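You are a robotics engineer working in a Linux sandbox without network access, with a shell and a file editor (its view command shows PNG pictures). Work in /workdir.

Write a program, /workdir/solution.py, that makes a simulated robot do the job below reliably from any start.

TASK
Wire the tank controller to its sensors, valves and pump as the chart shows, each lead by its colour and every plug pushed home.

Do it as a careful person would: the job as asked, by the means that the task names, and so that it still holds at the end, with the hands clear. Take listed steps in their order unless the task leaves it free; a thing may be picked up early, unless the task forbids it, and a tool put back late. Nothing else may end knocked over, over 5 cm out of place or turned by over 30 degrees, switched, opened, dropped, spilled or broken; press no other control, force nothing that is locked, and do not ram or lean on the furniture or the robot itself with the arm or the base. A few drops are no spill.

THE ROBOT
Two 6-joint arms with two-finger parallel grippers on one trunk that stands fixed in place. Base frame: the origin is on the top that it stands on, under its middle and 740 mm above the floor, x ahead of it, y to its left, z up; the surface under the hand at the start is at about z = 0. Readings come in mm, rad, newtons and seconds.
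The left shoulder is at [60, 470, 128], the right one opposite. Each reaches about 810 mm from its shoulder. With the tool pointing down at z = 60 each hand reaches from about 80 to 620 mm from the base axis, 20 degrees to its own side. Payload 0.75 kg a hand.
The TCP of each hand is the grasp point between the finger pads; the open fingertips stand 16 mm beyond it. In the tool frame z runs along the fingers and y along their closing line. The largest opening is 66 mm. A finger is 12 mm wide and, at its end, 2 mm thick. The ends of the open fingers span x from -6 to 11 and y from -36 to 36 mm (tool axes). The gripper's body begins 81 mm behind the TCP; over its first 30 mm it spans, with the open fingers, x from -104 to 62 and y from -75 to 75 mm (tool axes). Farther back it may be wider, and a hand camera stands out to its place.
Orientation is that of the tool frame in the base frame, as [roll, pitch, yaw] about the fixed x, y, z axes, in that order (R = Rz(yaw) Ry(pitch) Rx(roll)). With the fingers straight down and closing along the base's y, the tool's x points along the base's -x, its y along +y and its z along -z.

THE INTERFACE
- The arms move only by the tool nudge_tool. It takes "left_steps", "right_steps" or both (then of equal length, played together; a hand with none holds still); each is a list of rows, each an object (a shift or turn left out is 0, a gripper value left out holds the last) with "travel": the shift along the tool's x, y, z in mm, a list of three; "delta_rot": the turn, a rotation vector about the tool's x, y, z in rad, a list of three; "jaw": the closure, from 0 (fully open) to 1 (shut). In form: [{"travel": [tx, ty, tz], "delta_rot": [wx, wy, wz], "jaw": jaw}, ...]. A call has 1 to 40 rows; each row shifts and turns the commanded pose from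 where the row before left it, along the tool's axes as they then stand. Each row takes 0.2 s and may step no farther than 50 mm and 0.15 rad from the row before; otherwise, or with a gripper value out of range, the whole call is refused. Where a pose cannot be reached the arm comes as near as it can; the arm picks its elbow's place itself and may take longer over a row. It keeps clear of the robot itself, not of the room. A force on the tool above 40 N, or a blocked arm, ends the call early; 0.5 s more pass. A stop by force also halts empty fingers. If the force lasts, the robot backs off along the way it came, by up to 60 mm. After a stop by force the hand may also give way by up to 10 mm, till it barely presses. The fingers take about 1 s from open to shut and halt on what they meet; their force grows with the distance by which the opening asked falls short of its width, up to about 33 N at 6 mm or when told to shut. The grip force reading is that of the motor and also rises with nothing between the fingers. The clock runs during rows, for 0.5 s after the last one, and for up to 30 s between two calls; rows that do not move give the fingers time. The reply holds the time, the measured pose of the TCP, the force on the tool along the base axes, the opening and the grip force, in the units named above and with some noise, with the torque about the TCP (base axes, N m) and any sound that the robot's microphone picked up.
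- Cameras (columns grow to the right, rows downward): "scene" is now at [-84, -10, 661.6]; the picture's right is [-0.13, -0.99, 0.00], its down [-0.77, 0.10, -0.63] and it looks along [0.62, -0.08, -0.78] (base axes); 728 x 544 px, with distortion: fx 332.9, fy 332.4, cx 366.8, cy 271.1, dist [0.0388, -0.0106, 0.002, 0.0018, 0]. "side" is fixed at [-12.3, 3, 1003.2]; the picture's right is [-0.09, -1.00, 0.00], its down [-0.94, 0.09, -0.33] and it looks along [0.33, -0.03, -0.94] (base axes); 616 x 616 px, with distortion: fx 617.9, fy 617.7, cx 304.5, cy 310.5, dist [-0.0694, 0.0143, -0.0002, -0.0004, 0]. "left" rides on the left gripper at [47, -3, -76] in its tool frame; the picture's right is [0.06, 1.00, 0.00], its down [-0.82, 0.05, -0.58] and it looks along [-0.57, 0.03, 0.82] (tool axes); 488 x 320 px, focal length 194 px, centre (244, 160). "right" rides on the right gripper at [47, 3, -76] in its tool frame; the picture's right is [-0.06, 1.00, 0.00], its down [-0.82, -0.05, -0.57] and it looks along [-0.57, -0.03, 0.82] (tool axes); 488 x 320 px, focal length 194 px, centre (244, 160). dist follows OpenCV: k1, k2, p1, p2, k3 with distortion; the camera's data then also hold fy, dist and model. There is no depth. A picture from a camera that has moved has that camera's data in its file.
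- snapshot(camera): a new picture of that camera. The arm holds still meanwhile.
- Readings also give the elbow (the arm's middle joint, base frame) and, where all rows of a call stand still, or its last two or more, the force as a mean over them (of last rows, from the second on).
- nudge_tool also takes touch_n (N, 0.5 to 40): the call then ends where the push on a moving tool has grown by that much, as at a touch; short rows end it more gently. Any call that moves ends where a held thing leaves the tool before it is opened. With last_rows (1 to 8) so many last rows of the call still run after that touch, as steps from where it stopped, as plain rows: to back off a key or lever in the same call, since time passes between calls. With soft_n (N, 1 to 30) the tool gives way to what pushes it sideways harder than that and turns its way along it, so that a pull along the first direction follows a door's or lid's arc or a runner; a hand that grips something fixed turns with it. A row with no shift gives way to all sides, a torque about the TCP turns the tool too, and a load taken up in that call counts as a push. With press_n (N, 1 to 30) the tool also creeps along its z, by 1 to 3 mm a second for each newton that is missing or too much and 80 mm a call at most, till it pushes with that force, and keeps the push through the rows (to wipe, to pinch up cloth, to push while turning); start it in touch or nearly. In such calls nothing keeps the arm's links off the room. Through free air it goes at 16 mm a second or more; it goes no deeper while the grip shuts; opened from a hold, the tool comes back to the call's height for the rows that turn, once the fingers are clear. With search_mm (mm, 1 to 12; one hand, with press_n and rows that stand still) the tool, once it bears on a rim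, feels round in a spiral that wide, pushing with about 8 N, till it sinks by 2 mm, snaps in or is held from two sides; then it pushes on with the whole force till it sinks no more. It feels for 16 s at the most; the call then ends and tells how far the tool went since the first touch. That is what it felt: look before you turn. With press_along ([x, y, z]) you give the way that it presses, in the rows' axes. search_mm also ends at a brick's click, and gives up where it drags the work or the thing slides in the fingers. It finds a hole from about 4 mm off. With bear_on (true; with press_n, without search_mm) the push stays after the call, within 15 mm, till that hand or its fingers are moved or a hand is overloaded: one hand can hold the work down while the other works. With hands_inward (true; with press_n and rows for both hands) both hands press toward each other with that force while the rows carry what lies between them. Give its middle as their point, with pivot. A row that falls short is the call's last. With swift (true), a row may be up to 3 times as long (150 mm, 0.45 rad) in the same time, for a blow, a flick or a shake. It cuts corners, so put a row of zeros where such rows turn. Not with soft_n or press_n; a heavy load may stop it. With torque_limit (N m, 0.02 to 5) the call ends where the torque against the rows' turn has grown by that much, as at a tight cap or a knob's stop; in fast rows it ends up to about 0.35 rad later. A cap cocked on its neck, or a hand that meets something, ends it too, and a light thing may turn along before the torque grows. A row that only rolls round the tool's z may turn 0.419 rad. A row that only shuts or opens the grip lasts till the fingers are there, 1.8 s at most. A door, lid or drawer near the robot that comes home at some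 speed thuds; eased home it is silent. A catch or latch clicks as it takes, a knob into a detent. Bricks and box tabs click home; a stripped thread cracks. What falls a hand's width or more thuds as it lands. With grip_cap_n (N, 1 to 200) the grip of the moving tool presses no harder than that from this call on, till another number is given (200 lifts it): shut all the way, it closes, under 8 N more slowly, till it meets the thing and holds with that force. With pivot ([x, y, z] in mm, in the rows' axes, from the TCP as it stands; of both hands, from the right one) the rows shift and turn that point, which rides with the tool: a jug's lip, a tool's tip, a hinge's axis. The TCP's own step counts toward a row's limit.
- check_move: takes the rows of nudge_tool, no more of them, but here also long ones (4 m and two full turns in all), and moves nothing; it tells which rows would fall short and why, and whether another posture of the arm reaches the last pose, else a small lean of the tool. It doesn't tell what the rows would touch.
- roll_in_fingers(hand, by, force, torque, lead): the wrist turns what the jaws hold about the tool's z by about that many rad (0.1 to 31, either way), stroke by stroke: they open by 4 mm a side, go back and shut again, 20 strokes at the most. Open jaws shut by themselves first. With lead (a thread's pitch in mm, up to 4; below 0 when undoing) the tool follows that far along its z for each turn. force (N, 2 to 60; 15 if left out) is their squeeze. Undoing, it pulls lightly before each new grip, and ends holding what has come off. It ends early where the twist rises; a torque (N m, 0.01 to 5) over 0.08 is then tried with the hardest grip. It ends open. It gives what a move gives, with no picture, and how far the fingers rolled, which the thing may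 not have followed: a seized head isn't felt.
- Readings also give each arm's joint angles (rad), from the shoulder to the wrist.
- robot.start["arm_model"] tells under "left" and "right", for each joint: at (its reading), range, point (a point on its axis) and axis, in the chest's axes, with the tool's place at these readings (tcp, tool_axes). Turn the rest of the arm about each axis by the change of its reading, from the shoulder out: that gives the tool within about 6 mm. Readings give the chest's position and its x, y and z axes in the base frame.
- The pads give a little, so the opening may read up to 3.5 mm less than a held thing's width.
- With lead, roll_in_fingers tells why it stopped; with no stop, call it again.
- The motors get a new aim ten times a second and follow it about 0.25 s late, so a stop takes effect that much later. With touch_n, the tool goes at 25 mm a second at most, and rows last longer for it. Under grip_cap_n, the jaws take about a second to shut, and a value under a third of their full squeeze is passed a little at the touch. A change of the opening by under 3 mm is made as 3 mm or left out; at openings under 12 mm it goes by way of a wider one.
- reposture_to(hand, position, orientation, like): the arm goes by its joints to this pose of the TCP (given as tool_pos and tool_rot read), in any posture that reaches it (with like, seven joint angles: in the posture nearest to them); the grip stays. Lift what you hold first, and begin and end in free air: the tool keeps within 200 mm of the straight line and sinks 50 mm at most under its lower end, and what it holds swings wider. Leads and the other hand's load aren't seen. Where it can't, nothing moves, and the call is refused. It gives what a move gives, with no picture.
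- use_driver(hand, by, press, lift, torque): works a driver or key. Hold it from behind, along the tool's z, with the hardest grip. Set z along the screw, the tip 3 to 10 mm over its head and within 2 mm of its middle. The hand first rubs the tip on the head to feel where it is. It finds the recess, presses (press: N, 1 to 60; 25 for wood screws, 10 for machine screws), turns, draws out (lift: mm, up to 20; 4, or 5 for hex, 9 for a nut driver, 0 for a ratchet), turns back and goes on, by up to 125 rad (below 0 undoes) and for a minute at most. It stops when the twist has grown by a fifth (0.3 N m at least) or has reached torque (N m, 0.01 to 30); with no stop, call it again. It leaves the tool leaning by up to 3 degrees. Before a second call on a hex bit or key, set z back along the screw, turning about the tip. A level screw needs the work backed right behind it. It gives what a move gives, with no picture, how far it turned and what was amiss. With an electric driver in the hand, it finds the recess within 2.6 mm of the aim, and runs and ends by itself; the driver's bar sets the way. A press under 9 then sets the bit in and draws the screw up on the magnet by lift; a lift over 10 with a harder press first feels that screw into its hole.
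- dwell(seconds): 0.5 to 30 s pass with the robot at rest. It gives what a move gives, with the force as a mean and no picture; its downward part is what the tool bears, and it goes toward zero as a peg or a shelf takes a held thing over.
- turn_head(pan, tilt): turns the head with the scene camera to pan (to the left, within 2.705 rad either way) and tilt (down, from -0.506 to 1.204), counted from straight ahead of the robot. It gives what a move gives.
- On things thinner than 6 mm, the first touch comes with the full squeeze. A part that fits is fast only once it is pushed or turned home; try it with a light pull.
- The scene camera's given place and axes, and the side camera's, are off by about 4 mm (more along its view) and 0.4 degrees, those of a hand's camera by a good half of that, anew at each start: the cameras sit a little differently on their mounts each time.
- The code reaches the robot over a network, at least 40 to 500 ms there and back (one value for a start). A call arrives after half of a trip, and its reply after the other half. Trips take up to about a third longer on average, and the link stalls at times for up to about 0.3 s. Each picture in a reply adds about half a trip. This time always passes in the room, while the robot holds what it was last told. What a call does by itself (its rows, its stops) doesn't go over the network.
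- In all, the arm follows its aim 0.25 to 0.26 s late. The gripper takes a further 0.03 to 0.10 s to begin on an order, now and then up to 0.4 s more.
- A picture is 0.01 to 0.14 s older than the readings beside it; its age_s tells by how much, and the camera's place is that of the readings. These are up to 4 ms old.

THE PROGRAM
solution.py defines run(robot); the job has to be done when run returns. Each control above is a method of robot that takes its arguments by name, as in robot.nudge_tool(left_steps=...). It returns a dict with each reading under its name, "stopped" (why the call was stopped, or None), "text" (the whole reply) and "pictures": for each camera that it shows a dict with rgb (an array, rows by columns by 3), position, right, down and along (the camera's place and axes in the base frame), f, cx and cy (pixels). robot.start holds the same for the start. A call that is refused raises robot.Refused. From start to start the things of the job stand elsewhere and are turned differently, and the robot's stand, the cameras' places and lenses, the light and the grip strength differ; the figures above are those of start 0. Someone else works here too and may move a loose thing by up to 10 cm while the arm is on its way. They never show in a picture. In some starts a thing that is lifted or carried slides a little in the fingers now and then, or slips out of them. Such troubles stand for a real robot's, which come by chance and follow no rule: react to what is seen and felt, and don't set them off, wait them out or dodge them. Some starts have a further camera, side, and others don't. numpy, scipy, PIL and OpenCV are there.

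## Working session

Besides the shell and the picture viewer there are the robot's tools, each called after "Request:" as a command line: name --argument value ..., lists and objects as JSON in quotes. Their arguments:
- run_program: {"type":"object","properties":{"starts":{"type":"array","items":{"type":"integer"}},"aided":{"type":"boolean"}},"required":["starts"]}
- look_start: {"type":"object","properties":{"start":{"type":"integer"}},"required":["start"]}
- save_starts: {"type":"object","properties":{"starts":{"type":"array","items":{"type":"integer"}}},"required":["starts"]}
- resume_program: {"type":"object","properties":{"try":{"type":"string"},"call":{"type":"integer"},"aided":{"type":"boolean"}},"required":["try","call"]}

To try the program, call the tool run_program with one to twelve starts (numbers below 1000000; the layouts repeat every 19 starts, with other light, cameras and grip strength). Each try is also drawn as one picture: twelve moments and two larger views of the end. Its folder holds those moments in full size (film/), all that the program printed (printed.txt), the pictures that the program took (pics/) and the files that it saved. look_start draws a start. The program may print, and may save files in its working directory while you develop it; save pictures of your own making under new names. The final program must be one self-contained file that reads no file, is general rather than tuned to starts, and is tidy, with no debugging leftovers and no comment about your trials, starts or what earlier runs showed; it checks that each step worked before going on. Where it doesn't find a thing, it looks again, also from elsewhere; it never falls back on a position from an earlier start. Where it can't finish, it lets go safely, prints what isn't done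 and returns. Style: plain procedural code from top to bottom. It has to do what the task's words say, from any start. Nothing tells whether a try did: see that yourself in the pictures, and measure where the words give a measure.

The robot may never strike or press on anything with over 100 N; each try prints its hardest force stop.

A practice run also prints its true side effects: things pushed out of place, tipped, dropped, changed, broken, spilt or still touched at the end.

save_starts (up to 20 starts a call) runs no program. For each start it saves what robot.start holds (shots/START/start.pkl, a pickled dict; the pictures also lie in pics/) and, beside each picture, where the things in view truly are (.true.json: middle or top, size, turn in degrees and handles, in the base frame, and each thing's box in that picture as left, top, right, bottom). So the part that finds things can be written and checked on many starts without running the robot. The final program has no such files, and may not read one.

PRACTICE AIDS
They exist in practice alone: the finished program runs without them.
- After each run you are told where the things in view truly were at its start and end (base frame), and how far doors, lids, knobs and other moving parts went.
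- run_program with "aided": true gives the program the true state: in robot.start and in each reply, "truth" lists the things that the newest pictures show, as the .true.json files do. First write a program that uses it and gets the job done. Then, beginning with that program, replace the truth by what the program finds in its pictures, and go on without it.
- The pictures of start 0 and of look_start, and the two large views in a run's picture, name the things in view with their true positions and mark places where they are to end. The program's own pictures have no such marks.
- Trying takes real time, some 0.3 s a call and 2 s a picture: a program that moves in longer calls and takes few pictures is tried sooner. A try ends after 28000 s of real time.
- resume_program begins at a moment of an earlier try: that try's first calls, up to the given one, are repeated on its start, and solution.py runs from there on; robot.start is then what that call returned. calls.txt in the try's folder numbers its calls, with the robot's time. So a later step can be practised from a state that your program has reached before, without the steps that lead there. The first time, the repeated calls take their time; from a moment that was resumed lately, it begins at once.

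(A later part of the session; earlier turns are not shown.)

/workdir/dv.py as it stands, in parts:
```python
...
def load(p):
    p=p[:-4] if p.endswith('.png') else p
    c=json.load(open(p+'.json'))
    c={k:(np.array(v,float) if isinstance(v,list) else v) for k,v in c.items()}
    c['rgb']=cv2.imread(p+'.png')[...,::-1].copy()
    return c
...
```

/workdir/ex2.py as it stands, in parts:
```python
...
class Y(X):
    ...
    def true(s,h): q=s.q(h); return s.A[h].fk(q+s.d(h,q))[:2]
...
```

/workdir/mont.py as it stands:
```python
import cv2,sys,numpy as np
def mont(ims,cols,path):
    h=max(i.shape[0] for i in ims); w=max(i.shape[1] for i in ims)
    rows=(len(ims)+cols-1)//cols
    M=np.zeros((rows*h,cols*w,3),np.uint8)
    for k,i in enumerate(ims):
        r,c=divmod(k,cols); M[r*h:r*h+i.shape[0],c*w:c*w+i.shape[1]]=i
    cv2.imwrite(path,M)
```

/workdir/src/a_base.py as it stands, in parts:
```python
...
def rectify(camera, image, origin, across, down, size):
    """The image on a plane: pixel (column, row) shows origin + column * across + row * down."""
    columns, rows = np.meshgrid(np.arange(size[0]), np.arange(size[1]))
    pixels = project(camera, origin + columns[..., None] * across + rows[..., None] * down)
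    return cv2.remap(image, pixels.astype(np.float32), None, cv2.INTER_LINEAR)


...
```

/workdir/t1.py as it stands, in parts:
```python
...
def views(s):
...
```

```bash
cd /workdir; cat src/b_bench.py; cat t1.py; cat t3.py; cat dv.py
```

```text
# ---------------------------------------------------------------- the equipment and its edges
# Bench frame: origin on the mat under the middle port, x into the front faces, y along the row.

SOCKET_HEIGHT = 40.0
PORT_PITCH = 46.0
PORTS = 5
DIM = dict(zl=64., w=9.2, h=8.3, x2=15., H=78.4, w2=10.2, d2=9.4, r1=7.2, r2=9.75, dz=61.9, dw=31.2, dh=6.6, dx=21.5, dH=72.5, dw2=29.2, dd=15.8, dr=7.3, xo=0., xl=-.2, xd=0., xdl=-.2, zd=0., pitch=46.)


def label_edges(centre, across, along, count):
    """Points on the rim of a white label: place, direction toward the bright side, surface normal."""
    normal = unit(np.cross(across, along))
    edges = []
    for sign in (1, -1):
        edges += [(centre + sign * along + t * across, -sign * unit(along), normal) for t in np.linspace(-.8, .8, count)]
        edges += [(centre + sign * across + t * along, -sign * unit(across), normal) for t in (-.6, 0, .6)]
    return edges


def ring_edges(centre, radius, sign):
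    ways = [np.array([0, np.cos(a), np.sin(a)]) for a in np.arange(16) * np.pi / 8]
    return [(centre + radius * way, sign * way, -X) for way in ways]


def port_edges():
    d = Record(**DIM)
    return np.array(label_edges(np.array([d.xl, 0, d.zl]), -d.w * Y, d.h * Z, 4)
                    + label_edges(np.array([d.x2, 0, d.H]), -d.w2 * Y, d.d2 * X, 4)
                    + ring_edges(SOCKET_HEIGHT * Z + d.xo * X, d.r1, 1) + ring_edges(SOCKET_HEIGHT * Z + d.xo * X, d.r2, -1))


def device_edges():
    d = Record(**DIM)
    return np.array(label_edges(np.array([d.xdl, 0, d.dz]), -d.dw * Y, d.dh * Z, 7)
                    + label_edges(np.array([d.dx, 0, d.dH]), -d.dw2 * Y, d.dd * X, 7)
                    + ring_edges((SOCKET_HEIGHT + d.zd) * Z + d.xd * X, d.dr, 1) * 2)


def socket_edges(sockets):
    """Edge points around the given sockets (ports first, then devices), and the socket of each."""
    parts = [port_edges() if k < PORTS else device_edges() for k in sockets]
    return np.concatenate(parts), np.repeat(sockets, [len(part) for part in parts])


def socket_offsets(bench):
    """bench is x, y and heading of the controller, then the place of each device along the row."""
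    return np.r_[(PORTS // 2 - np.arange(PORTS)) * DIM['pitch'], bench[3:]]


def from_bench(bench, points):
    return points @ turn(Z * bench[2]).T + [bench[0], bench[1], 0]


def to_bench(bench, points):
    return (points - [bench[0], bench[1], 0]) @ turn(Z * bench[2])


def edge_places(bench, edges, owners):
    return from_bench(bench, edges[:, 0] + socket_offsets(bench)[owners, None] * Y)


def picture_normals(camera, points, inward, along):
    """Pixels of edge points, and the edges' normals in the picture, toward the inward side."""
    pixels = project(camera, points)
    tangent = project(camera, points + 0.1 * along) - pixels
    normals = unit(np.c_[-tangent[:, 1], tangent[:, 0]] + 1e-12)
    return pixels, normals * np.sign((normals * (project(camera, points + 0.1 * inward) - pixels)).sum(1))[:, None]


def seen_edges(camera, bench, edges, owners):
    """Pixels and normals of the equipment's edges, and which of them face the camera."""
    points, directions = edge_places(bench, edges, owners), edges[:, 1:] @ turn(Z * bench[2]).T
    pixels, normals = picture_normals(camera, points, directions[:, 0], np.cross(directions[:, 0], directions[:, 1]))
    sight = unit(points - camera.position)
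    return pixels, normals, ((sight * directions[:, 1]).sum(1) < -0.35) & (sight @ camera.axes[:, 2] > 0.6)


def find_steps(image, pixels, normals, reach):
    """The sharpest rise of the image along each normal within reach: its pixel and its steepness."""
    offsets = np.arange(-reach - 0.5, reach + 0.51, 0.25)
    values = sample(image, pixels[:, None] + offsets[:, None] * normals[:, None])
    rise = values[:, 4:] - values[:, :-4]
    best = rise.argmax(1)
    steepness = rise.max(1)
    near = np.abs(np.arange(rise.shape[1]) - best[:, None]) <= 5
    weights = np.maximum(rise - 0.6 * steepness[:, None], 0) * near + 1e-9
    found = (weights * offsets[2:-2]).sum(1) / weights.sum(1)
    return pixels + found[:, None] * normals, steepness * ((best > 0) & (best < rise.shape[1] - 1))


def edge_image(camera):
    """The red channel sets the labels and socket rings off best."""
    red = camera.rgb[..., 0].astype(np.float32)
    return cv2.GaussianBlur(red / np.percentile(red, 97), (0, 0), 0.6)


def slopes(camera, blur):
    image = cv2.GaussianBlur(edge_image(camera), (0, 0), blur)
    slope = np.dstack([cv2.Sobel(image, -1, 1, 0), cv2.Sobel(image, -1, 0, 1)])
    return slope / (np.linalg.norm(slope, axis=2, keepdims=True) + 0.2)


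def agreement(slope, pixels, normals):
    """How well the picture's slopes agree with edges expected at these pixels."""
    columns = np.clip(pixels[..., 0].round().astype(int), 0, slope.shape[1] - 1)
    rows = np.clip(pixels[..., 1].round().astype(int), 0, slope.shape[0] - 1)
    return (slope[rows, columns] * normals).sum((-1, -2))


def find_equipment(camera):
    """The bench vector from a picture of the head camera, or None."""
    top = rectify(camera, camera.rgb.astype(np.float32), np.array([600, 400, 60.0]), -4 * Y, -4 * X, (200, 100))
    teal = cv2.blur(np.log((top[..., 1:].min(2) + 12) / (top[..., 0] + 12)), (60, 25))
    row, column = np.unravel_index(teal.argmax(), teal.shape)
    rough = np.array([600 - 4 * row - 40, 400 - 4 * column, 0.0])
    edges, owners = socket_edges(range(PORTS))
    slope = slopes(camera, 0.7)
    shifts = np.mgrid[-60:61:2, -70:71:2, 0:1].reshape(3, -1).T
    best = (0, None)
    for heading in np.radians([-6, -3, 0, 3, 6]):
        trial = rough + heading * Z
        normals = seen_edges(camera, trial, edges, owners)[1]
        scores = agreement(slope, project(camera, edge_places(trial, edges, owners) + shifts[:, None]), normals)
        best = max(best, (scores.max() / len(edges), trial + shifts[scores.argmax()]), key=lambda pair: pair[0])
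    if best[0] < 0.15:
        return None
    bench = best[1]
    face = rectify(camera, edge_image(camera), from_bench(bench, np.array([0, -600, SOCKET_HEIGHT - 20])),
                   turn(Z * bench[2]) @ Y, Z, (1201, 41))
    face = cv2.blur(face, (7, 5))
    around = np.min([np.roll(face, shift, (0, 1)) for shift in ((0, 15), (0, -15), (14, 0), (14, 14), (14, -14), (-20, 0))], 0)
    darkness = ((around - face) / (around + 0.1))[17:24].max(0)
    distance = np.abs(np.arange(-600, 601))
    darkness *= (distance > 150) & (distance < 560) & (face[40] > 1.2 * face[3])
    devices = []
    for _ in range(PORTS):
        k = darkness.argmax()
        devices.append((k - 600.0, darkness[k]))
        darkness[max(k - 60, 0):k + 60] = 0
    if DEBUG: print(round(best[0],2), bench.round(3), np.array(sorted(devices)).round(2).T.tolist(), darkness.max().round(2))
    if devices[-1][1] < 0.1:
        return None
    return np.r_[bench, sorted((place for place, _ in devices), reverse=True)]


def rough_aim(camera, mask, bench, edges, owners, reach):
    """The turn of the camera that brings the expected edges roughly onto those in the picture."""
    slope = slopes(camera, 1.3) * mask[..., None]
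    shifts = np.mgrid[-reach:reach + 1:2, -reach:reach + 1:2].reshape(2, -1).T
    best = (-np.inf, None)
    for roll in np.arange(-reach / 250, reach / 250 + 0.01, 0.04):
        rolled = nudged(camera, np.r_[0, 0, 0, roll * camera.axes[:, 2]])
        pixels, normals, facing = seen_edges(rolled, bench, edges, owners)
        scores = agreement(slope, pixels[facing] + shifts[:, None], normals[facing])
        right, down = shifts[scores.argmax()] * 0.9 / camera.focal
        best = max(best, (scores.max(), camera.axes @ [down, -right, roll]), key=lambda pair: pair[0])
    return np.r_[0, 0, 0, best[1]]


def match_edges(camera, mask, bench, edges, owners, change, spread, reaches):
    """Refine a change of the camera's pose on the equipment's edges; also gives the edges found."""
    image = edge_image(camera)
    points = edge_places(bench, edges, owners)
    for reach in reaches:
        pixels, normals, facing = seen_edges(nudged(camera, change), bench, edges, owners)
        found, steepness = find_steps(image, pixels, normals, reach)
        expected = facing & (sample(mask, pixels) > 0.99)
        good = expected & (steepness > 0.025)

        def misfit(change):
            return np.r_[((project(nudged(camera, change), points[good]) - found[good]) * normals[good]).sum(1) / 0.5,
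                         change / spread]

        fit = least_squares(misfit, change, loss="soft_l1", x_scale=spread, ftol=1e-4)
        change = fit.x
    good[good] = np.abs(fit.fun[:-6]) < 1.6
    return Record(change=change, edges=edges[good], owners=owners[good], pixels=found[good], normals=normals[good],
                  share=good.sum() / max(expected.sum(), 1))


# ---------------------------------------------------------------- calibrating the arms on the equipment

def calibrate(job, arm):
    """Fit the arm's faults and the equipment's place to all the arm's views of the equipment."""
    count = len(FAULT_SPREAD)
    spread = np.r_[FAULT_SPREAD, job.bench_spread]
    expected = np.r_[np.zeros(count), job.bench_expected]

    def misfit(values):
        parts = [(values - expected) / spread]
        for camera, match in arm.views:
            pixels = project(on_hand(arm, camera, values[:count]), edge_places(values[count:], match.edges, match.owners))
            parts.append(((pixels - match.pixels) * match.normals).sum(1) * 10 / np.sqrt(len(pixels) + 40))
        return np.concatenate(parts)

    values = least_squares(misfit, np.r_[arm.fault, job.bench], x_scale=spread, ftol=1e-3).x
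    arm.fault, job.bench = values[:count], values[count:]


def match_view(job, arm, camera):
    """Find the equipment in a hand picture and add that view to the arm's calibration."""
    doubt = 1 / (1 + len(arm.views))
    mask = free_of_fingers(arm, camera)
    edges, owners = socket_edges(range(2 * PORTS))
    true = on_hand(arm, camera)
    change = rough_aim(true, mask, job.bench, edges, owners, 8 + 2 * int(14 * doubt))
    match = match_edges(true, mask, job.bench, edges, owners, change, np.r_[[15 * doubt] * 3, [0.1] * 3], (4, 3, 2, 2, 1.5))
    if match.share > 0.5 and len(match.pixels) > 30:
        arm.views.append((camera, match))
        calibrate(job, arm)
    return match
DEBUG=True
import pickle,sys
exec(open('src/a_base.py').read())
from dv import save,up,mont
def views(s):
    D=pickle.load(open(f'runs/011_start{s}/log.pkl','rb')); S=pickle.load(open(f'shots/{s}/start.pkl','rb'))
    A={h:make_arm(S,h) for h in('left','right')}; V=[]
    for l in D['log']:
        if l['kind']=='snap':
            c=make_camera(l['pic']); c.tag=l['tag']; c.hand=l['cam']; c.truth=l['truth']
            if l['cam']!='scene':
                a=A[l['cam']]; note_readings(a,l['r']); ax=c.axes@a.mount[1].T
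                c.joints=inverse(a,(c.position-ax@a.mount[0],ax),a.joints)[0]; c.opening=a.opening
            V.append(c)
    return A,V,D
if __name__=='__main__':
    ims=[]
    for s in(13,16):
        A,V,D=views(s)
        for c in(V[2],V[14]):
            a=A[c.hand]; print(a.mount[0].round(1)); m=free_of_fingers(a,c,0); im=(255*(c.rgb/255)**.6).astype(np.uint8); im[cv2.Canny((m*255).astype(np.uint8),1,1)>0]=[255,0,0]
            ims.append(up(im[::-1,::-1,::-1],1.6))
    mont(ims,2,'v/a.png')
from t1 import *
exec(open('src/b_bench.py').read()); DEBUG=False
np.set_printoptions(precision=2,suppress=True,linewidth=200)
import time
def cal(s,verbose=True):
    A,V,D=views(s); b=find_equipment(V[0]); out={}
    for h,a in A.items():
        job=Record(bench=b.copy(),bench_expected=b.copy(),bench_spread=np.r_[5,5,.02,[5]*5])
        W=[c for c in V if c.hand==h]; W=W[1:6]+W[:1]+W[6:]; t=time.time(); o=''
        for c in W:
            m=match_view(job,a,c); o+=' %d/%.2f'%(len(m.pixels),m.share)
        res=[np.sqrt(np.mean(((project(on_hand(a,c),edge_places(job.bench,m.edges,m.owners))-m.pixels)*m.normals).sum(1)**2)) for c,m in a.views]
        if verbose: print(s,h,o,'%.1fs'%(time.time()-t)); print('   ',np.array(res),job.bench); print('   ',np.degrees(a.fault[:6]),a.fault[6:10]*1e5,a.fault[10:13],np.degrees(a.fault[13:]))
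        out[h]=(a,job)
    return out
if __name__=='__main__':
    R={s:cal(s) for s in(3,11,12,13,16)}
    pickle.dump(R,open('cal.pkl','wb'))
    ims=[]
    for s in (13,16):
      for h in('left','right'):
        a,job=R[s][h]
        for c,m in a.views:
            if c.tag=='dev':
                t=on_hand(a,c); k=5+np.argmin(abs(from_bench(job.bench,job.bench[3:,None]*Y)[:,1]-t.position[1])); y=socket_offsets(job.bench)[k]; B=turn(Z*job.bench[2])
                f=rectify(t,c.rgb,from_bench(job.bench,np.array([0,y+40,80.])),-B@Y/5,-Z/5,(400,400)); tp=rectify(t,c.rgb,from_bench(job.bench,np.array([50,y+40,72.])),-B@Y/5,-B@X/5,(400,250))
                im=(255*(np.vstack([tp,f])/255)**.6).astype(np.uint8)[...,::-1].copy(); im[::50,::4]=255; im[::4,::50]=255; ims.append(im)
    mont(ims[:10],5,'v/a.png')
import numpy as np, cv2, json, pickle, glob, os
from mont import mont
from scipy.spatial.transform import Rotation as Rot
def load(p):
    p=p[:-4] if p.endswith('.png') else p
    c=json.load(open(p+'.json'))
    c={k:(np.array(v,float) if isinstance(v,list) else v) for k,v in c.items()}
    c['rgb']=cv2.imread(p+'.png')[...,::-1].copy()
    return c
def axes(c):
    U,_,V=np.linalg.svd(np.array([c['right'],c['down'],c['along']]).T); return U@V
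def proj(c,P):
    q=(np.asarray(P,float)-c['position'])@axes(c)
    x,y=q[...,0]/q[...,2],q[...,1]/q[...,2]
    if 'dist' in c:
        k1,k2,p1,p2,k3=c['dist']; r=x*x+y*y; g=1+r*(k1+r*(k2+r*k3))
        x,y=x*g+2*p1*x*y+p2*(r+2*x*x), y*g+p1*(r+2*y*y)+2*p2*x*y
    return np.stack([c['f']*x+c['cx'],c.get('fy',c['f'])*y+c['cy']],-1)
def ray(c,uv):
    K=np.array([[c['f'],0,c['cx']],[0,c.get('fy',c['f']),c['cy']],[0,0,1]])
    q=cv2.undistortPoints(np.array(uv,float).reshape(-1,1,2),K,c.get('dist',np.zeros(5))).reshape(-1,2)
    d=np.c_[q,np.ones(len(q))]@axes(c).T
    return (d/np.linalg.norm(d,axis=1,keepdims=True)).reshape(np.shape(uv)[:-1]+(3,))
def hit(c,uv,ax,val):
    d=ray(c,uv); return c['position']+d*((val-c['position'][ax])/d[...,ax])[...,None]
def warp(c,o,u,v,w,h):
    j,i=np.meshgrid(np.arange(w),np.arange(h))
    uv=proj(c,np.array(o)+j[...,None]*np.array(u)+i[...,None]*np.array(v)).astype(np.float32)
    return cv2.remap(c['rgb'],uv[...,0],uv[...,1],cv2.INTER_CUBIC)
def save(n,rgb): cv2.imwrite('/workdir/v/'+n+'.png',np.ascontiguousarray(rgb[...,::-1]) if rgb.ndim==3 else rgb)
def up(im,k): return cv2.resize(im,None,fx=k,fy=k,interpolation=cv2.INTER_CUBIC)
```

View /workdir/start0/pics/000_scene.png

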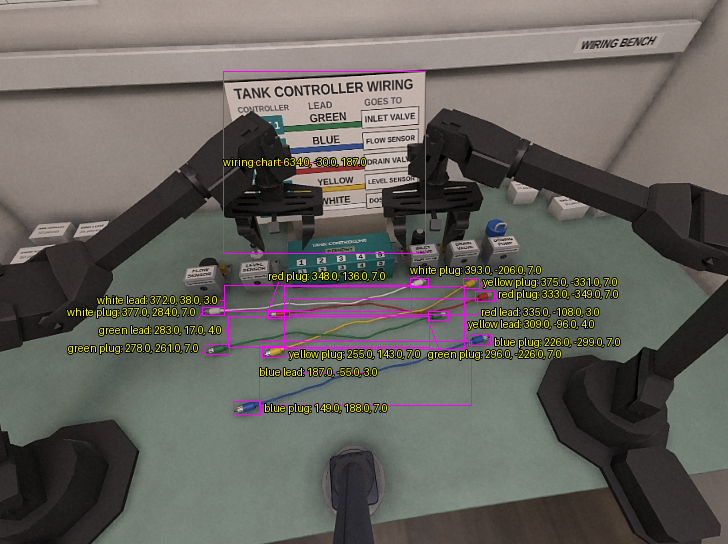

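```bash
cd /workdir; cat solution.py; echo -----; cat ex2.py; echo ----; cat mont.py; ls shots/0 shots/0/pics; python3 -c "
import json;d=json.load(open('shots/0/pics/'+[f for f in __import__('os').listdir('shots/0/pics') if 'scene.true' in f][0]));print(json.dumps(d)[:3000])"
```

```text
import sys; sys.path.insert(0,'/workdir')
from ex import *; from kin import *
def run(robot):
    h='left'; L=[]
    robot.reposture_to(hand='right',position=[260,-470,280],orientation=[np.pi,0,np.pi])
    robot.turn_head(pan=0,tilt=.9)
    p=np.array([140,-20,390.]); v=np.array([-84,0,660])-p; v/=np.linalg.norm(v); z=np.array([0,-1.,0]); v-=z*(v@z)
    for k,xx in enumerate([-v,np.cross(v,z)]):
        R=np.c_[xx,np.cross(z,xx),z]
        try: r=robot.reposture_to(hand=h,position=list(p),orientation=list(Rot.from_matrix(R).as_euler('xyz')))
        except robot.Refused as e: print(e); continue
        for jaw in(0,.8):
            r=robot.nudge_tool(left_steps=[{'jaw':jaw},{},{}])
            L.append((pose(r,h),r['left_grip_width'],robot.snapshot(camera='scene')['pictures']['scene'],robot.snapshot(camera=h)['pictures'][h]))
    pickle.dump(L,open('log.pkl','wb'))
-----
from ex import *; from kin import *
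CAL={'left':([0.92,1.34,0.22,-2.56,1.52,-1.7],[1.61,0.65,-1.09]),'right':([0.41,0.83,0.93,-1.21,0.63,3.73],[-0.21,1.06,0.95])}
FLEX=np.array([0,-1.07,-9.46,0.71,10.23,0])*1e-5
LO=np.array([-3,-27,-15,-6,-7,-2])*1e-3; HI=np.array([3,-1,1,1,2,4])*1e-3
class Y(X):
    def __init__(s,robot):
        X.__init__(s,robot); S=pickle.load(open('/workdir/shots/0/start.pkl','rb'))
        s.A={h:Arm(S['arm_model'][h],np.array([0,0,128.])) for h in CAL}
    def q(s,h): return s.A[h].ik(*pose(s.r,h),np.array(s.r[h+'_joint angles'])[IDX])
    def d(s,h,q):
        p,R,J=s.A[h].fk(q); Jz=J[2]+np.cross(J[3:].T,-R[:,2]*150)[:,2]
        return np.radians(CAL[h][0])-Jz*FLEX
    def true(s,h): q=s.q(h); return s.A[h].fk(q+s.d(h,q))[:2]
    def to(s,h,p,R,tol=1.,n=4,**k):
        p=np.array(p,float)
        for i in range(n):
            q=s.q(h); t=s.A[h].ik(p,R,q); t=t-s.d(h,t); dq=t-q
            w=np.clip(dq/.002,-1,1)
            c=t+(LO+HI)/2+w*(HI-LO)/2
            if i: c=c+corr
            else: corr=np.zeros(6)
            s.go(h,*s.A[h].fk(c)[:2],**k)
            a,B=s.true(h); print('    true err',(a-p).round(1),np.degrees(Rot.from_matrix(B@R.T).as_rotvec()).round(1))
            corr=corr+.5*np.clip(t-s.q(h),-.006,.006)
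            if np.linalg.norm(a-p)<tol or s.r['stopped']: break
----
import cv2,sys,numpy as np
def mont(ims,cols,path):
    h=max(i.shape[0] for i in ims); w=max(i.shape[1] for i in ims)
    rows=(len(ims)+cols-1)//cols
    M=np.zeros((rows*h,cols*w,3),np.uint8)
    for k,i in enumerate(ims):
        r,c=divmod(k,cols); M[r*h:r*h+i.shape[0],c*w:c*w+i.shape[1]]=i
    cv2.imwrite(path,M)
shots/0:
pics
start.pkl

shots/0/pics:
000_left.json
000_left.png
000_left.true.json
000_right.json
000_right.png
000_right.true.json
000_scene.json
000_scene.png
000_scene.true.json
000_side.json
000_side.png
000_side.true.json
{"time_s": 0.0, "things": [{"name": "blue lead", "centre": [187.0, -55.0, 3.0], "corners": [[222.0, -277.0, 7.0], [152.0, 167.0, 7.0], [152.0, 167.0, 7.0], [222.0, -277.0, 7.0]], "top_z": 7.0, "box": [259, 341, 471, 405]}, {"name": "blue plug", "centre": [149.0, 188.0, 7.0], "size": [15.0, 15.0, 48.0], "yaw": -178.0, "tilt": 90, "foot_top_z": [0.0, 15.0], "box": [233, 401, 260, 414]}, {"name": "blue plug", "centre": [226.0, -299.0, 7.0], "size": [15.0, 15.0, 48.0], "yaw": -177.0, "tilt": 90, "foot_top_z": [0.0, 15.0], "box": [469, 334, 490, 345]}, {"name": "yellow lead", "centre": [309.0, -96.0, 4.0], "corners": [[367.0, -311.0, 7.0], [260.0, 122.0, 7.0], [260.0, 122.0, 7.0], [367.0, -311.0, 7.0]], "top_z": 7.0, "box": [284, 286, 464, 349]}, {"name": "yellow plug", "centre": [255.0, 143.0, 7.0], "size": [15.0, 15.0, 48.0], "yaw": -173.0, "tilt": 90, "foot_top_z": [0.0, 15.0], "box": [262, 346, 285, 357]}, {"name": "yellow plug", "centre": [375.0, -331.0, 7.0], "size": [15.0, 15.0, 48.0], "yaw": -173.0, "tilt": 90, "foot_top_z": [0.0, 15.0], "box": [463, 278, 479, 288]}, {"name": "green lead", "centre": [283.0, 17.0, 4.0], "corners": [[293.0, -205.0, 7.0], [282.0,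 240.0, 7.0], [282.0, 240.0, 7.0], [293.0, -205.0, 7.0]], "top_z": 7.0, "box": [228, 316, 429, 347]}, {"name": "green plug", "centre": [278.0, 261.0, 7.0], "size": [15.0, 15.0, 48.0], "yaw": -176.0, "tilt": 90, "foot_top_z": [0.0, 15.0], "box": [205, 344, 229, 354]}, {"name": "green plug", "centre": [296.0, -226.0, 7.0], "size": [15.0, 15.0, 48.0], "yaw": -174.0, "tilt": 90, "foot_top_z": [0.0, 15.0], "box": [428, 311, 448, 320]}, {"name": "red lead", "centre": [335.0, -108.0, 3.0], "corners": [[348.0, 114.0, 7.0], [348.0, 114.0, 7.0], [328.0, -328.0, 7.0], [328.0, -328.0, 7.0]], "top_z": 7.0, "box": [289, 298, 477, 314]}, {"name": "red plug", "centre": [348.0, 136.0, 7.0], "size": [15.0, 15.0, 48.0], "yaw": 170.0, "tilt": 90, "foot_top_z": [0.0, 15.0], "box": [268, 310, 289, 318]}, {"name": "red plug", "centre": [333.0, -349.0, 7.0], "size": [15.0, 15.0, 48.0], "yaw": -171.0, "tilt": 90, "foot_top_z": [0.0, 15.0], "box": [475, 291, 494, 301]}, {"name": "white lead", "centre": [372.0, 38.0, 3.0], "corners": [[388.0, -185.0, 7.0], [376.0, 263.0, 7.0], [376.0, 263.0, 7.0], [388.0, -185.0, 7.0]], "top_z": 7.0, "box": [224, 285, 411, 311]}, {"name": "white plug", "centre": [377.0, 284.0, 7.0], "size": [15.0, 15.0, 48.0], "yaw": 169.0, "tilt": 90, "foot_top_z": [0.0, 15.0], "box": [202, 307, 224, 315]}, {"name": "white plug", "centre": [393.0, -206.0, 7.0], "size": [15.0, 15.0, 48.0], "yaw": -176.0, "tilt": 90, "foot_top_z": [0.0, 15.0], "box": [410, 278, 428, 287]}, {"name": "wiring chart", "centre": [634.0, -30.0, 187.0], "size": [420.0, 185.0, 373.0], "yaw": -90.0, "tilt": 0, "foot_top_z": [0.0, 373.0], "box": [223, 71, 425, 253]}]}
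```

```bash
cd /workdir; cat > t6.py <<'E'
from t1 import *
ims=[]
for s in(3,10,11,12,13,16):
    A,V,D=views(s); c=V[0]
    im=rectify(c,c.rgb,np.array([520,620,7.]),-1.5*Y,-1.5*X,(800,290))
    ims.append((255*(im/255)**.8).astype(np.uint8)[...,::-1])
mont(ims,2,'v/a.png')
for s in range(19):
    import json
    T=json.load(open(f'shots/{s}/pics/000_scene.true.json'))['things']
    print(s,' '.join('%s(%d,%d,%d;%d)'%(t['name'][0],*t['centre'],t['yaw']) for t in T if 'plug' in t['name']))
E
python3 t6.py
```

```text
0 b(149,188,7;-178) b(226,-299,7;-177) y(255,143,7;-173) y(375,-331,7;-173) g(278,261,7;-176) g(296,-226,7;-174) r(348,136,7;170) r(333,-349,7;-171) w(377,284,7;169) w(393,-206,7;-176)
1 b(194,127,7;177) b(227,-366,7;177) y(269,16,7;173) y(268,-478,7;173) g(383,280,7;174) g(381,-214,7;172) r(277,195,7;172) r(308,-297,7;178) w(331,177,7;179) w(367,-315,7;176)
2 b(125,167,7;177) b(159,-325,7;178) y(131,261,7;-178) y(203,-227,7;-178) g(252,206,7;173) g(237,-287,7;170) r(341,180,7;166) r(338,-314,7;173) w(266,270,7;-179) w(280,-219,7;149)
3 b(282,295,7;167) b(233,-196,7;167) y(271,12,7;40) y(348,-450,7;170) g(320,193,7;169) g(318,-296,7;-167) r(329,95,7;172) r(290,-382,7;-168) w(390,193,7;-179) w(403,-291,7;-156)
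4 b(218,195,7;169) b(185,-297,7;170) y(258,223,7;177) y(288,-269,7;177) g(290,381,7;-170) g(382,-103,8;-76) r(390,220,7;171) r(331,-266,7;157) w(346,265,7;180) w(375,-226,7;174)
5 b(154,240,7;-179) b(223,-248,7;-178) y(271,236,7;175) y(286,-257,7;175) g(365,404,7;173) g(349,-88,7;150) r(325,252,7;168) r(324,-241,7;174) w(398,274,7;167) w(389,-220,7;165)
6 b(246,434,7;-168) b(354,-47,7;16) y(132,260,7;-178) y(201,-229,7;-178) g(354,258,9;157) g(251,-209,7;-4) r(300,192,7;-172) r(324,-298,7;-178) w(322,370,7;0) w(313,-123,7;178)
7 b(230,178,7;165) b(161,-310,7;166) y(278,92,7;169) y(241,-400,7;169) g(296,193,7;175) g(298,-301,7;172) r(335,35,7;170) r(350,-458,7;176) w(384,272,7;172) w(358,-221,7;169)
8 b(176,210,7;165) b(104,-278,7;165) y(197,-14,7;-4) y(324,-482,7;26) g(225,223,7;178) g(238,-269,7;-178) r(272,113,7;-1) r(260,-377,7;-174) w(345,234,7;172) w(326,-260,7;170)
9 b(145,279,7;173) b(143,-215,7;173) y(287,178,8;147) y(202,-297,8;-4) g(238,437,8;3) g(219,-54,8;177) r(215,335,8;176) r(248,-155,8;6) w(316,394,7;174) w(309,-99,7;171)
10 b(215,547,7;179) b(249,56,7;162) y(168,285,7;170) y(134,-208,7;170) g(295,462,7;172) g(290,-31,7;169) r(221,317,7;166) r(227,-176,7;175) w(261,333,7;178) w(283,-160,7;173)
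11 b(135,233,7;177) b(167,-260,7;177) y(211,99,7;174) y(212,-395,7;174) g(257,344,7;165) g(250,-150,7;158) r(350,144,7;174) r(293,-325,7;-167) w(469,63,85;59) w(327,-214,7;3)
12 b(197,272,7;171) b(177,-221,7;171) y(403,125,8;-13) y(347,-364,8;176) g(390,198,8;-179) g(380,-291,8;9) r(266,292,7;173) r(309,-200,7;179) w(338,344,7;175) w(343,-149,8;-5)
13 b(227,385,7;172) b(220,-106,7;-176) y(192,182,7;-10) y(270,-306,7;-179) g(278,291,7;1) g(292,-202,7;-178) r(330,286,7;173) r(217,-190,7;-146) w(385,363,7;174) w(378,-131,7;171)
14 b(262,386,7;173) b(216,-100,7;160) y(204,289,7;171) y(253,-202,7;-174) g(311,292,7;174) g(304,-201,7;171) r(335,221,7;166) r(318,-273,7;172) w(389,208,7;171) w(358,-285,7;168)
15 b(172,303,7;174) b(240,-186,8;-83) y(271,193,7;170) y(209,-297,7;168) g(373,422,7;163) g(284,-64,7;163) r(319,202,8;-92) r(313,-292,7;16) w(388,287,7;172) w(362,-206,7;169)
16 b(153,275,7;172) b(142,-219,7;172) y(331,190,7;-36) y(218,-272,7;-175) g(233,334,7;173) g(185,-157,7;169) r(271,244,7;158) r(285,-250,7;169) w(285,346,7;172) w(297,-148,7;165)
17 b(211,339,7;164) b(223,-152,7;149) y(249,319,7;170) y(181,-169,7;171) g(314,364,7;127) g(304,-126,7;-179) r(325,264,7;-13) r(259,-224,7;176) w(366,323,7;174) w(360,-171,7;172)
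18 b(259,366,7;173) b(230,-126,7;179) y(195,207,7;17) y(291,-276,7;-172) g(326,296,7;171) g(292,-196,7;168) r(349,199,7;3) r(334,-293,7;-178) w(352,367,7;174) w(357,-126,7;159)
```

View /workdir/v/a.png

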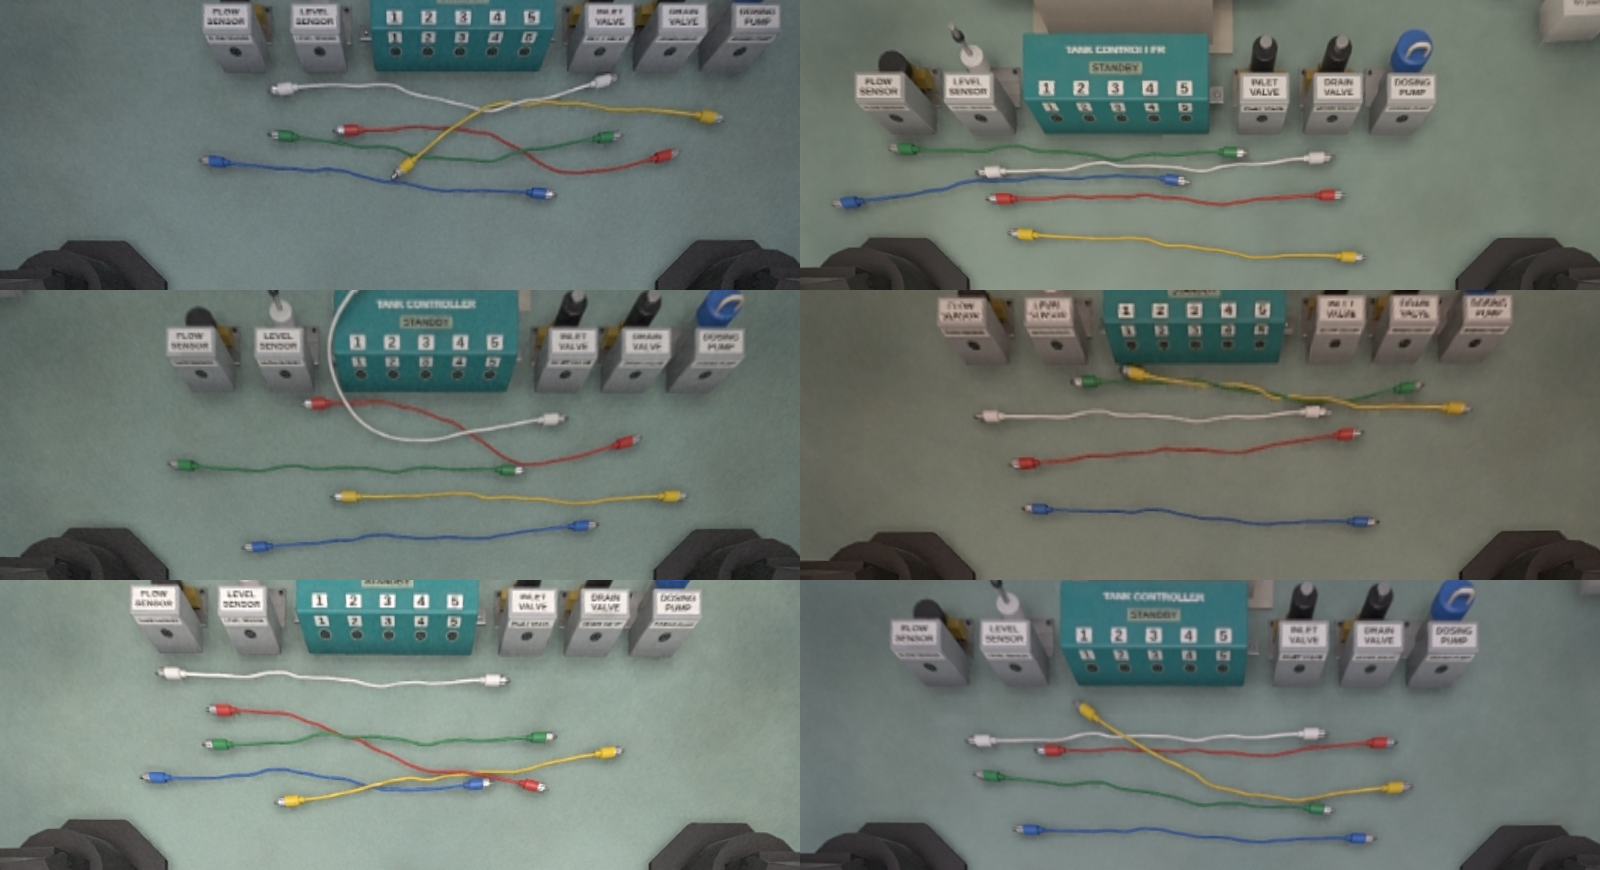

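```bash
cd /workdir; ls runs/007_start0/pics runs/008_start0/pics runs/013_start0/pics runs/005_start0/pics runs/012_start11/pics| tr '\n' ' '; python3 - <<'E'
import cv2,glob,numpy as np
from mont import mont
fs=sorted(glob.glob('runs/005_start0/pics/*left.png'))[-3:]+sorted(glob.glob('runs/013_start0/pics/*left.png'))[:3]
print(fs)
ims=[cv2.resize((255*(cv2.imread(f)[::-1,::-1]/255)**.7).astype(np.uint8),None,fx=1.3,fy=1.3,interpolation=cv2.INTER_CUBIC) for f in fs]
mont(ims,3,'v/a.png')
E
```

```text
runs/005_start0/pics: 000_left.json 000_left.png 000_right.json 000_right.png 000_scene.json 000_scene.png 000_side.json 000_side.png 007_left.json 007_left.png 013_left.json 013_left.png 019_left.json 019_left.png 022_left.json 022_left.png 024_left.json 024_left.png 027_left.json 027_left.png 032_left.json 032_left.png 038_left.json 038_left.png 044_left.json 044_left.png 045_scene.json 045_scene.png 046_side.json 046_side.png  runs/007_start0/pics: 047_left.json 047_left.png 049_left.json 049_left.png 052_left.json 052_left.png 054_left.json 054_left.png 056_left.json 056_left.png 059_left.json 059_left.png 061_left.json 061_left.png 063_left.json 063_left.png 066_left.json 066_left.png 068_left.json 068_left.png 070_left.json 070_left.png 073_left.json 073_left.png 075_left.json 075_left.png 078_left.json 078_left.png  runs/008_start0/pics: 080_left.json 080_left.png 082_left.json 082_left.png 085_left.json 085_left.png 087_left.json 087_left.png 089_left.json 089_left.png 092_left.json 092_left.png 094_left.json 094_left.png 097_left.json 097_left.png 099_left.json 099_left.png 102_left.json 102_left.png  runs/012_start11/pics: 000_left.json 000_left.png 000_right.json 000_right.png 000_scene.json 000_scene.png 000_side.json 000_side.png  runs/013_start0/pics: 054_left.json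 054_left.png 059_left.json 059_left.png 070_left.json 070_left.png 075_left.json 075_left.png 086_left.json 086_left.png 091_left.json 091_left.png 101_left.json 101_left.png 106_left.json 106_left.png 117_left.json 117_left.png 122_left.json 122_left.png 130_left.json 130_left.png 134_left.json 134_left.png 145_left.json 145_left.png 150_left.json 150_left.png 160_left.json 160_left.png 164_left.json 164_left.png 174_left.json 174_left.png 179_left.json 179_left.png 189_left.json 189_left.png 193_left.json 193_left.png 201_left.json 201_left.png 206_left.json 206_left.png 216_left.json 216_left.png 220_left.json 220_left.png ['runs/005_start0/pics/032_left.png', 'runs/005_start0/pics/038_left.png', 'runs/005_start0/pics/044_left.png', 'runs/013_start0/pics/054_left.png', 'runs/013_start0/pics/059_left.png', 'runs/013_start0/pics/070_left.png']
```

View /workdir/v/a.png

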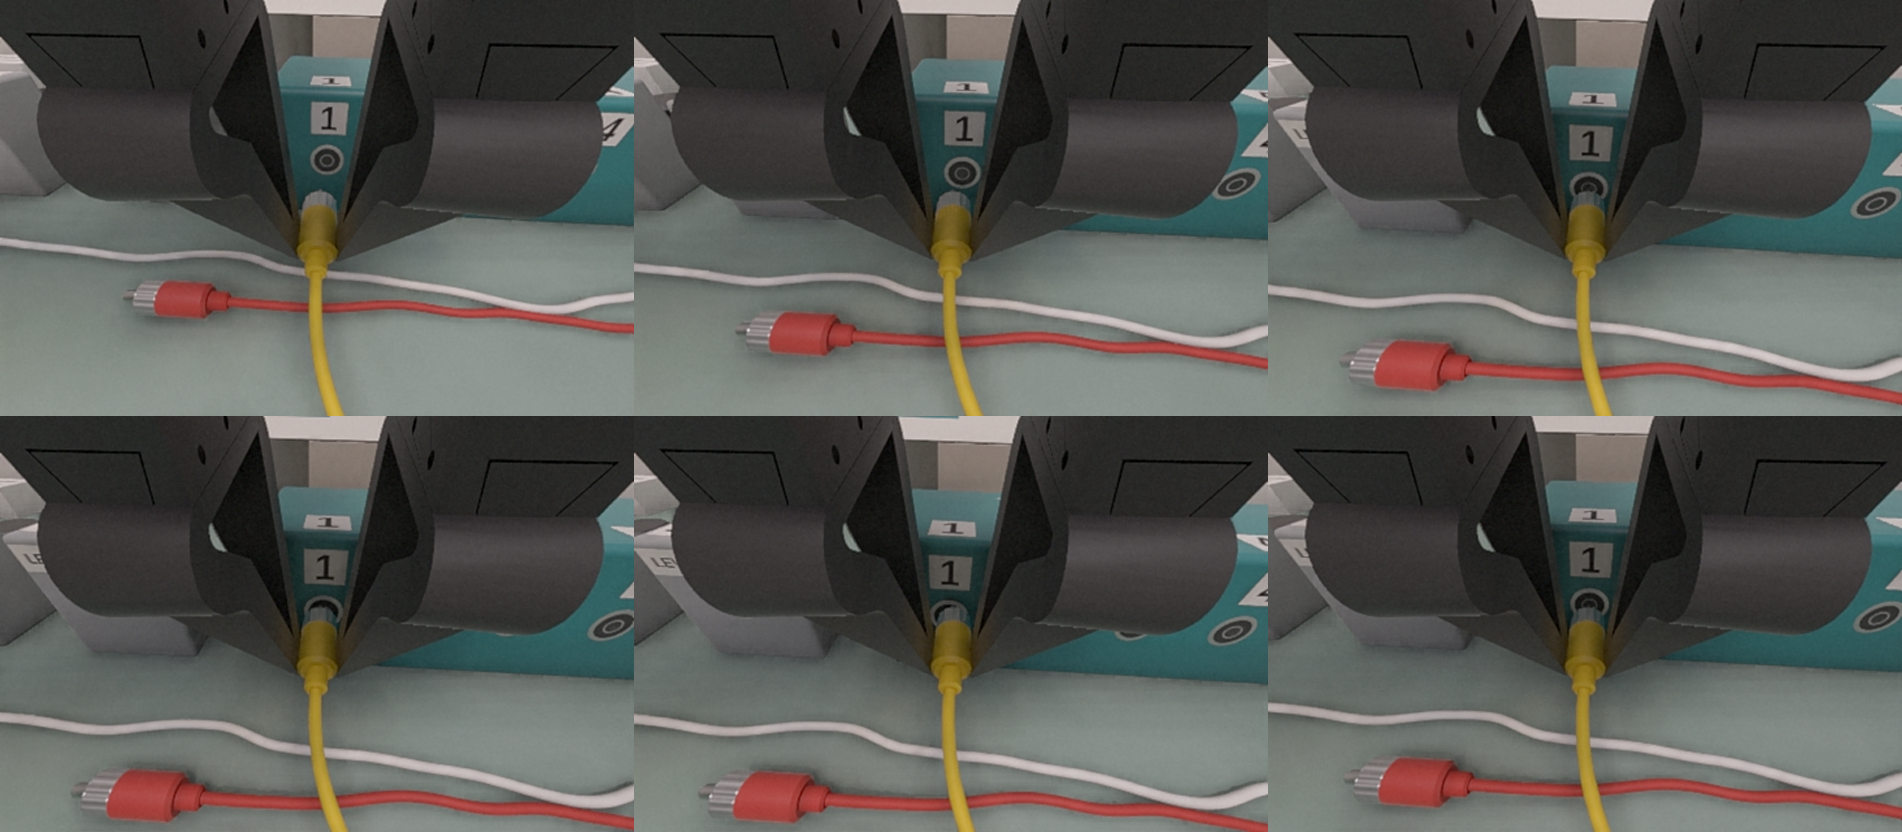

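```bash
cd /workdir; ls runs/013_start0 runs/010_start0; cat runs/010_start0/solution.py 2>/dev/null; head -c 3500 runs/010_start0/printed.txt; cat ex.py
```

```text
runs/010_start0:
calls.txt
film
film.png
log.pkl
pics
printed.txt
solution.py

runs/013_start0:
calls.txt
film
film.png
junk.txt
log.pkl
out.txt
pics
printed.txt
solution.py
import sys; sys.path.insert(0,'/workdir')
from ex2 import *
K=np.array([75,250,250,70,135,9.])
def ramp(x,h,Fs,**k):
    A=x.A[h]; q=x.q(h); c=A.ik(*x.cmd[h],q); J=A.fk(q)[2][:3]/1000
    R=[]; cur=x.cmd[h]; P=[]
    for F in Fs:
        n=A.fk(c+J.T@np.array(F,float)/K)[:2]; R+=rows(*cur,*n,step=50,rs=.15); cur=n; P.append(n)
    r=x.robot.nudge_tool(**{h+'_steps':R},**k); x.r=r; x.cmd[h]=cur
    print(r['time_s'],r['stopped'],r[h+'_force'],r.get(h+'_mean force'),r[h+'_tool_pos'],[l for l in r['text'].split('\n') if 'heard' in l])
    if r['stopped']:
        x.cmd[h]=pose(r,h); import re; i=int(re.search(r'row (\d+)',r['stopped']).group(1))-1
        print('  F',Fs[i],'err',(P[i][0]-x.cmd[h][0]).round(1),np.linalg.norm(P[i][0]-x.cmd[h][0]).round(1),(J.T@Fs[i]/K).round(3))
def run(robot):
    x=Y(robot); h='left'; A=x.A[h]
    x.cmd[h]=pose(x.r,h)
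    def rep():
        r=x.snap(h); p,R=x.true(h); print('      ',[(t['centre'],t['tilt']) for t in r['truth'] if t['name']=='yellow plug'][0], p.round(1),np.degrees(Rot.from_matrix(R@down(0,-15).T).as_rotvec()).round(1),x.r[h+'_ft_torque'])
    ramp(x,h,[[f,0,0] for f in range(1,37)]); rep()
    ramp(x,h,[[f,0,0] for f in list(range(4,37,4))+list(range(32,-1,-8))]); rep()
    ramp(x,h,[[f,0,0] for f in list(range(6,37,6))+list(range(30,-1,-10))]); rep()
    ramp(x,h,[[f,-.2*f,0] for f in range(1,37)]); rep()
    x.done()
90.1 stopped in row 28 (left hand): the arm was blocked; the commanded pose is now the measured one [-0.4, 1.4, 1.0] None [394.7, 72.8, 51.9] []
  F [28, 0, 0] err [68.9 52.  12. ] 87.2 [-0.148 -0.005 -0.02  -0.056 -0.02  -0.   ]
       ([406.0, 72.0, 40.0], 90) [395.4  71.3  50.5] [-1.  -0.7  0. ] [0.0, -0.04, 0.01]
93.2 stopped in row 9 (left hand): the arm was blocked; the commanded pose is now the measured one [0.8, -0.4, 1.3] None [394.8, 72.8, 52.0] []
  F [36, 0, 0] err [87.1 69.  15.5] 112.2 [-0.191 -0.006 -0.026 -0.072 -0.026 -0.   ]
       ([406.0, 72.0, 40.0], 90) [395.5  71.3  50.6] [-1.  -0.7  0. ] [0.05, 0.01, 0.0]
95.8 stopped in row 7 (left hand): the arm was blocked; the commanded pose is now the measured one [-0.2, 0.6, 1.0] None [394.8, 72.8, 52.0] []
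  F [30, 0, 0] err [73.6 56.2 12.9] 93.5 [-0.159 -0.005 -0.022 -0.06  -0.022 -0.   ]
       ([406.0, 72.0, 40.0], 90) [395.5  71.3  50.6] [-1.  -0.7 -0. ] [-0.03, -0.07, 0.0]
103.5 stopped in row 32 (left hand): the arm was blocked; the commanded pose is now the measured one [-0.6, 0.8, 1.9] None [395.1, 72.7, 52.0] []
  F [32, -6.4, 0] err [69.4 45.4 16.7] 84.6 [-0.141 -0.007 -0.029 -0.056 -0.031 -0.   ]
       ([406.0, 72.0, 40.0], 90) [395.8  71.2  50.6] [-1.1 -0.7 -0. ] [-0.08, -0.12, -0.02]
import numpy as np, pickle, os, time
from scipy.spatial.transform import Rotation as Rot
def pose(r,h): return np.array(r[h+'_tool_pos'],float), Rot.from_euler('xyz',r[h+'_tool_rot']).as_matrix()
def down(yaw=0,pitch=0,roll=0):
    return Rot.from_euler('xyz',[roll,pitch,yaw],degrees=True).as_matrix()@np.diag([-1.,1,-1])
def rows(p0,R0,p1,R1,step=30,rs=0.12,jaw=None):
    w=Rot.from_matrix(R0.T@R1).as_rotvec()
    n=int(max(1,np.ceil(np.linalg.norm(p1-p0)/step),np.ceil(np.linalg.norm(w)/rs)))
    out=[];R=R0
    for i in range(n):
        d={'travel':[float(v) for v in R.T@(p1-p0)/n],'delta_rot':[float(v) for v in w/n]}
        if jaw is not None: d['jaw']=jaw
        out.append(d); R=R@Rot.from_rotvec(w/n).as_matrix()
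    return out
class X:
    def __init__(s,robot):
        s.robot=robot; s.r=robot.start; s.cmd={h:pose(s.r,h) for h in('left','right')}; s.LOG=[]
    def go(s,h,p=None,R=None,step=30,jaw=None,hold=0,**k):
        p=s.cmd[h][0] if p is None else np.array(p,float); R=s.cmd[h][1] if R is None else R
        r=s.robot.nudge_tool(**{h+'_steps':rows(*s.cmd[h],p,R,step,jaw=jaw)+[{}]*hold},**k)
        s.cmd[h]=(p,R); s.r=r
        q,Q=pose(r,h)
        print('go',h,p.round(1),'at',q,'err',(q-p).round(1),np.degrees(Rot.from_matrix(Q@R.T).as_rotvec()).round(2),'t',r['time_s'],'F',r[h+'_force'],'w',r[h+'_grip_width'],r[h+'_gripper_force'],r['stopped'] or '')
        extra=[l for l in r['text'].split('\n') if not l.startswith(('left','right','chest','head','time'))]
        if extra: print('   ',extra)
        if r['stopped'] and 'measured' in r['stopped']: s.cmd[h]=(q,Q)
        s.LOG.append(dict(kind='go',hand=h,cmd=(p,R),r=r))
        return r
    def by(s,h,d,**k): return s.go(h,s.cmd[h][0]+d,**k)
    def snap(s,c,tag=''):
        r=s.robot.snapshot(camera=c); s.LOG.append(dict(kind='snap',cam=c,tag=tag,pic=r['pictures'][c],r=s.r,cmd=dict(s.cmd),truth=r.get('truth'))); return r
    def done(s): pickle.dump(s.LOG,open('log.pkl','wb'))
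```

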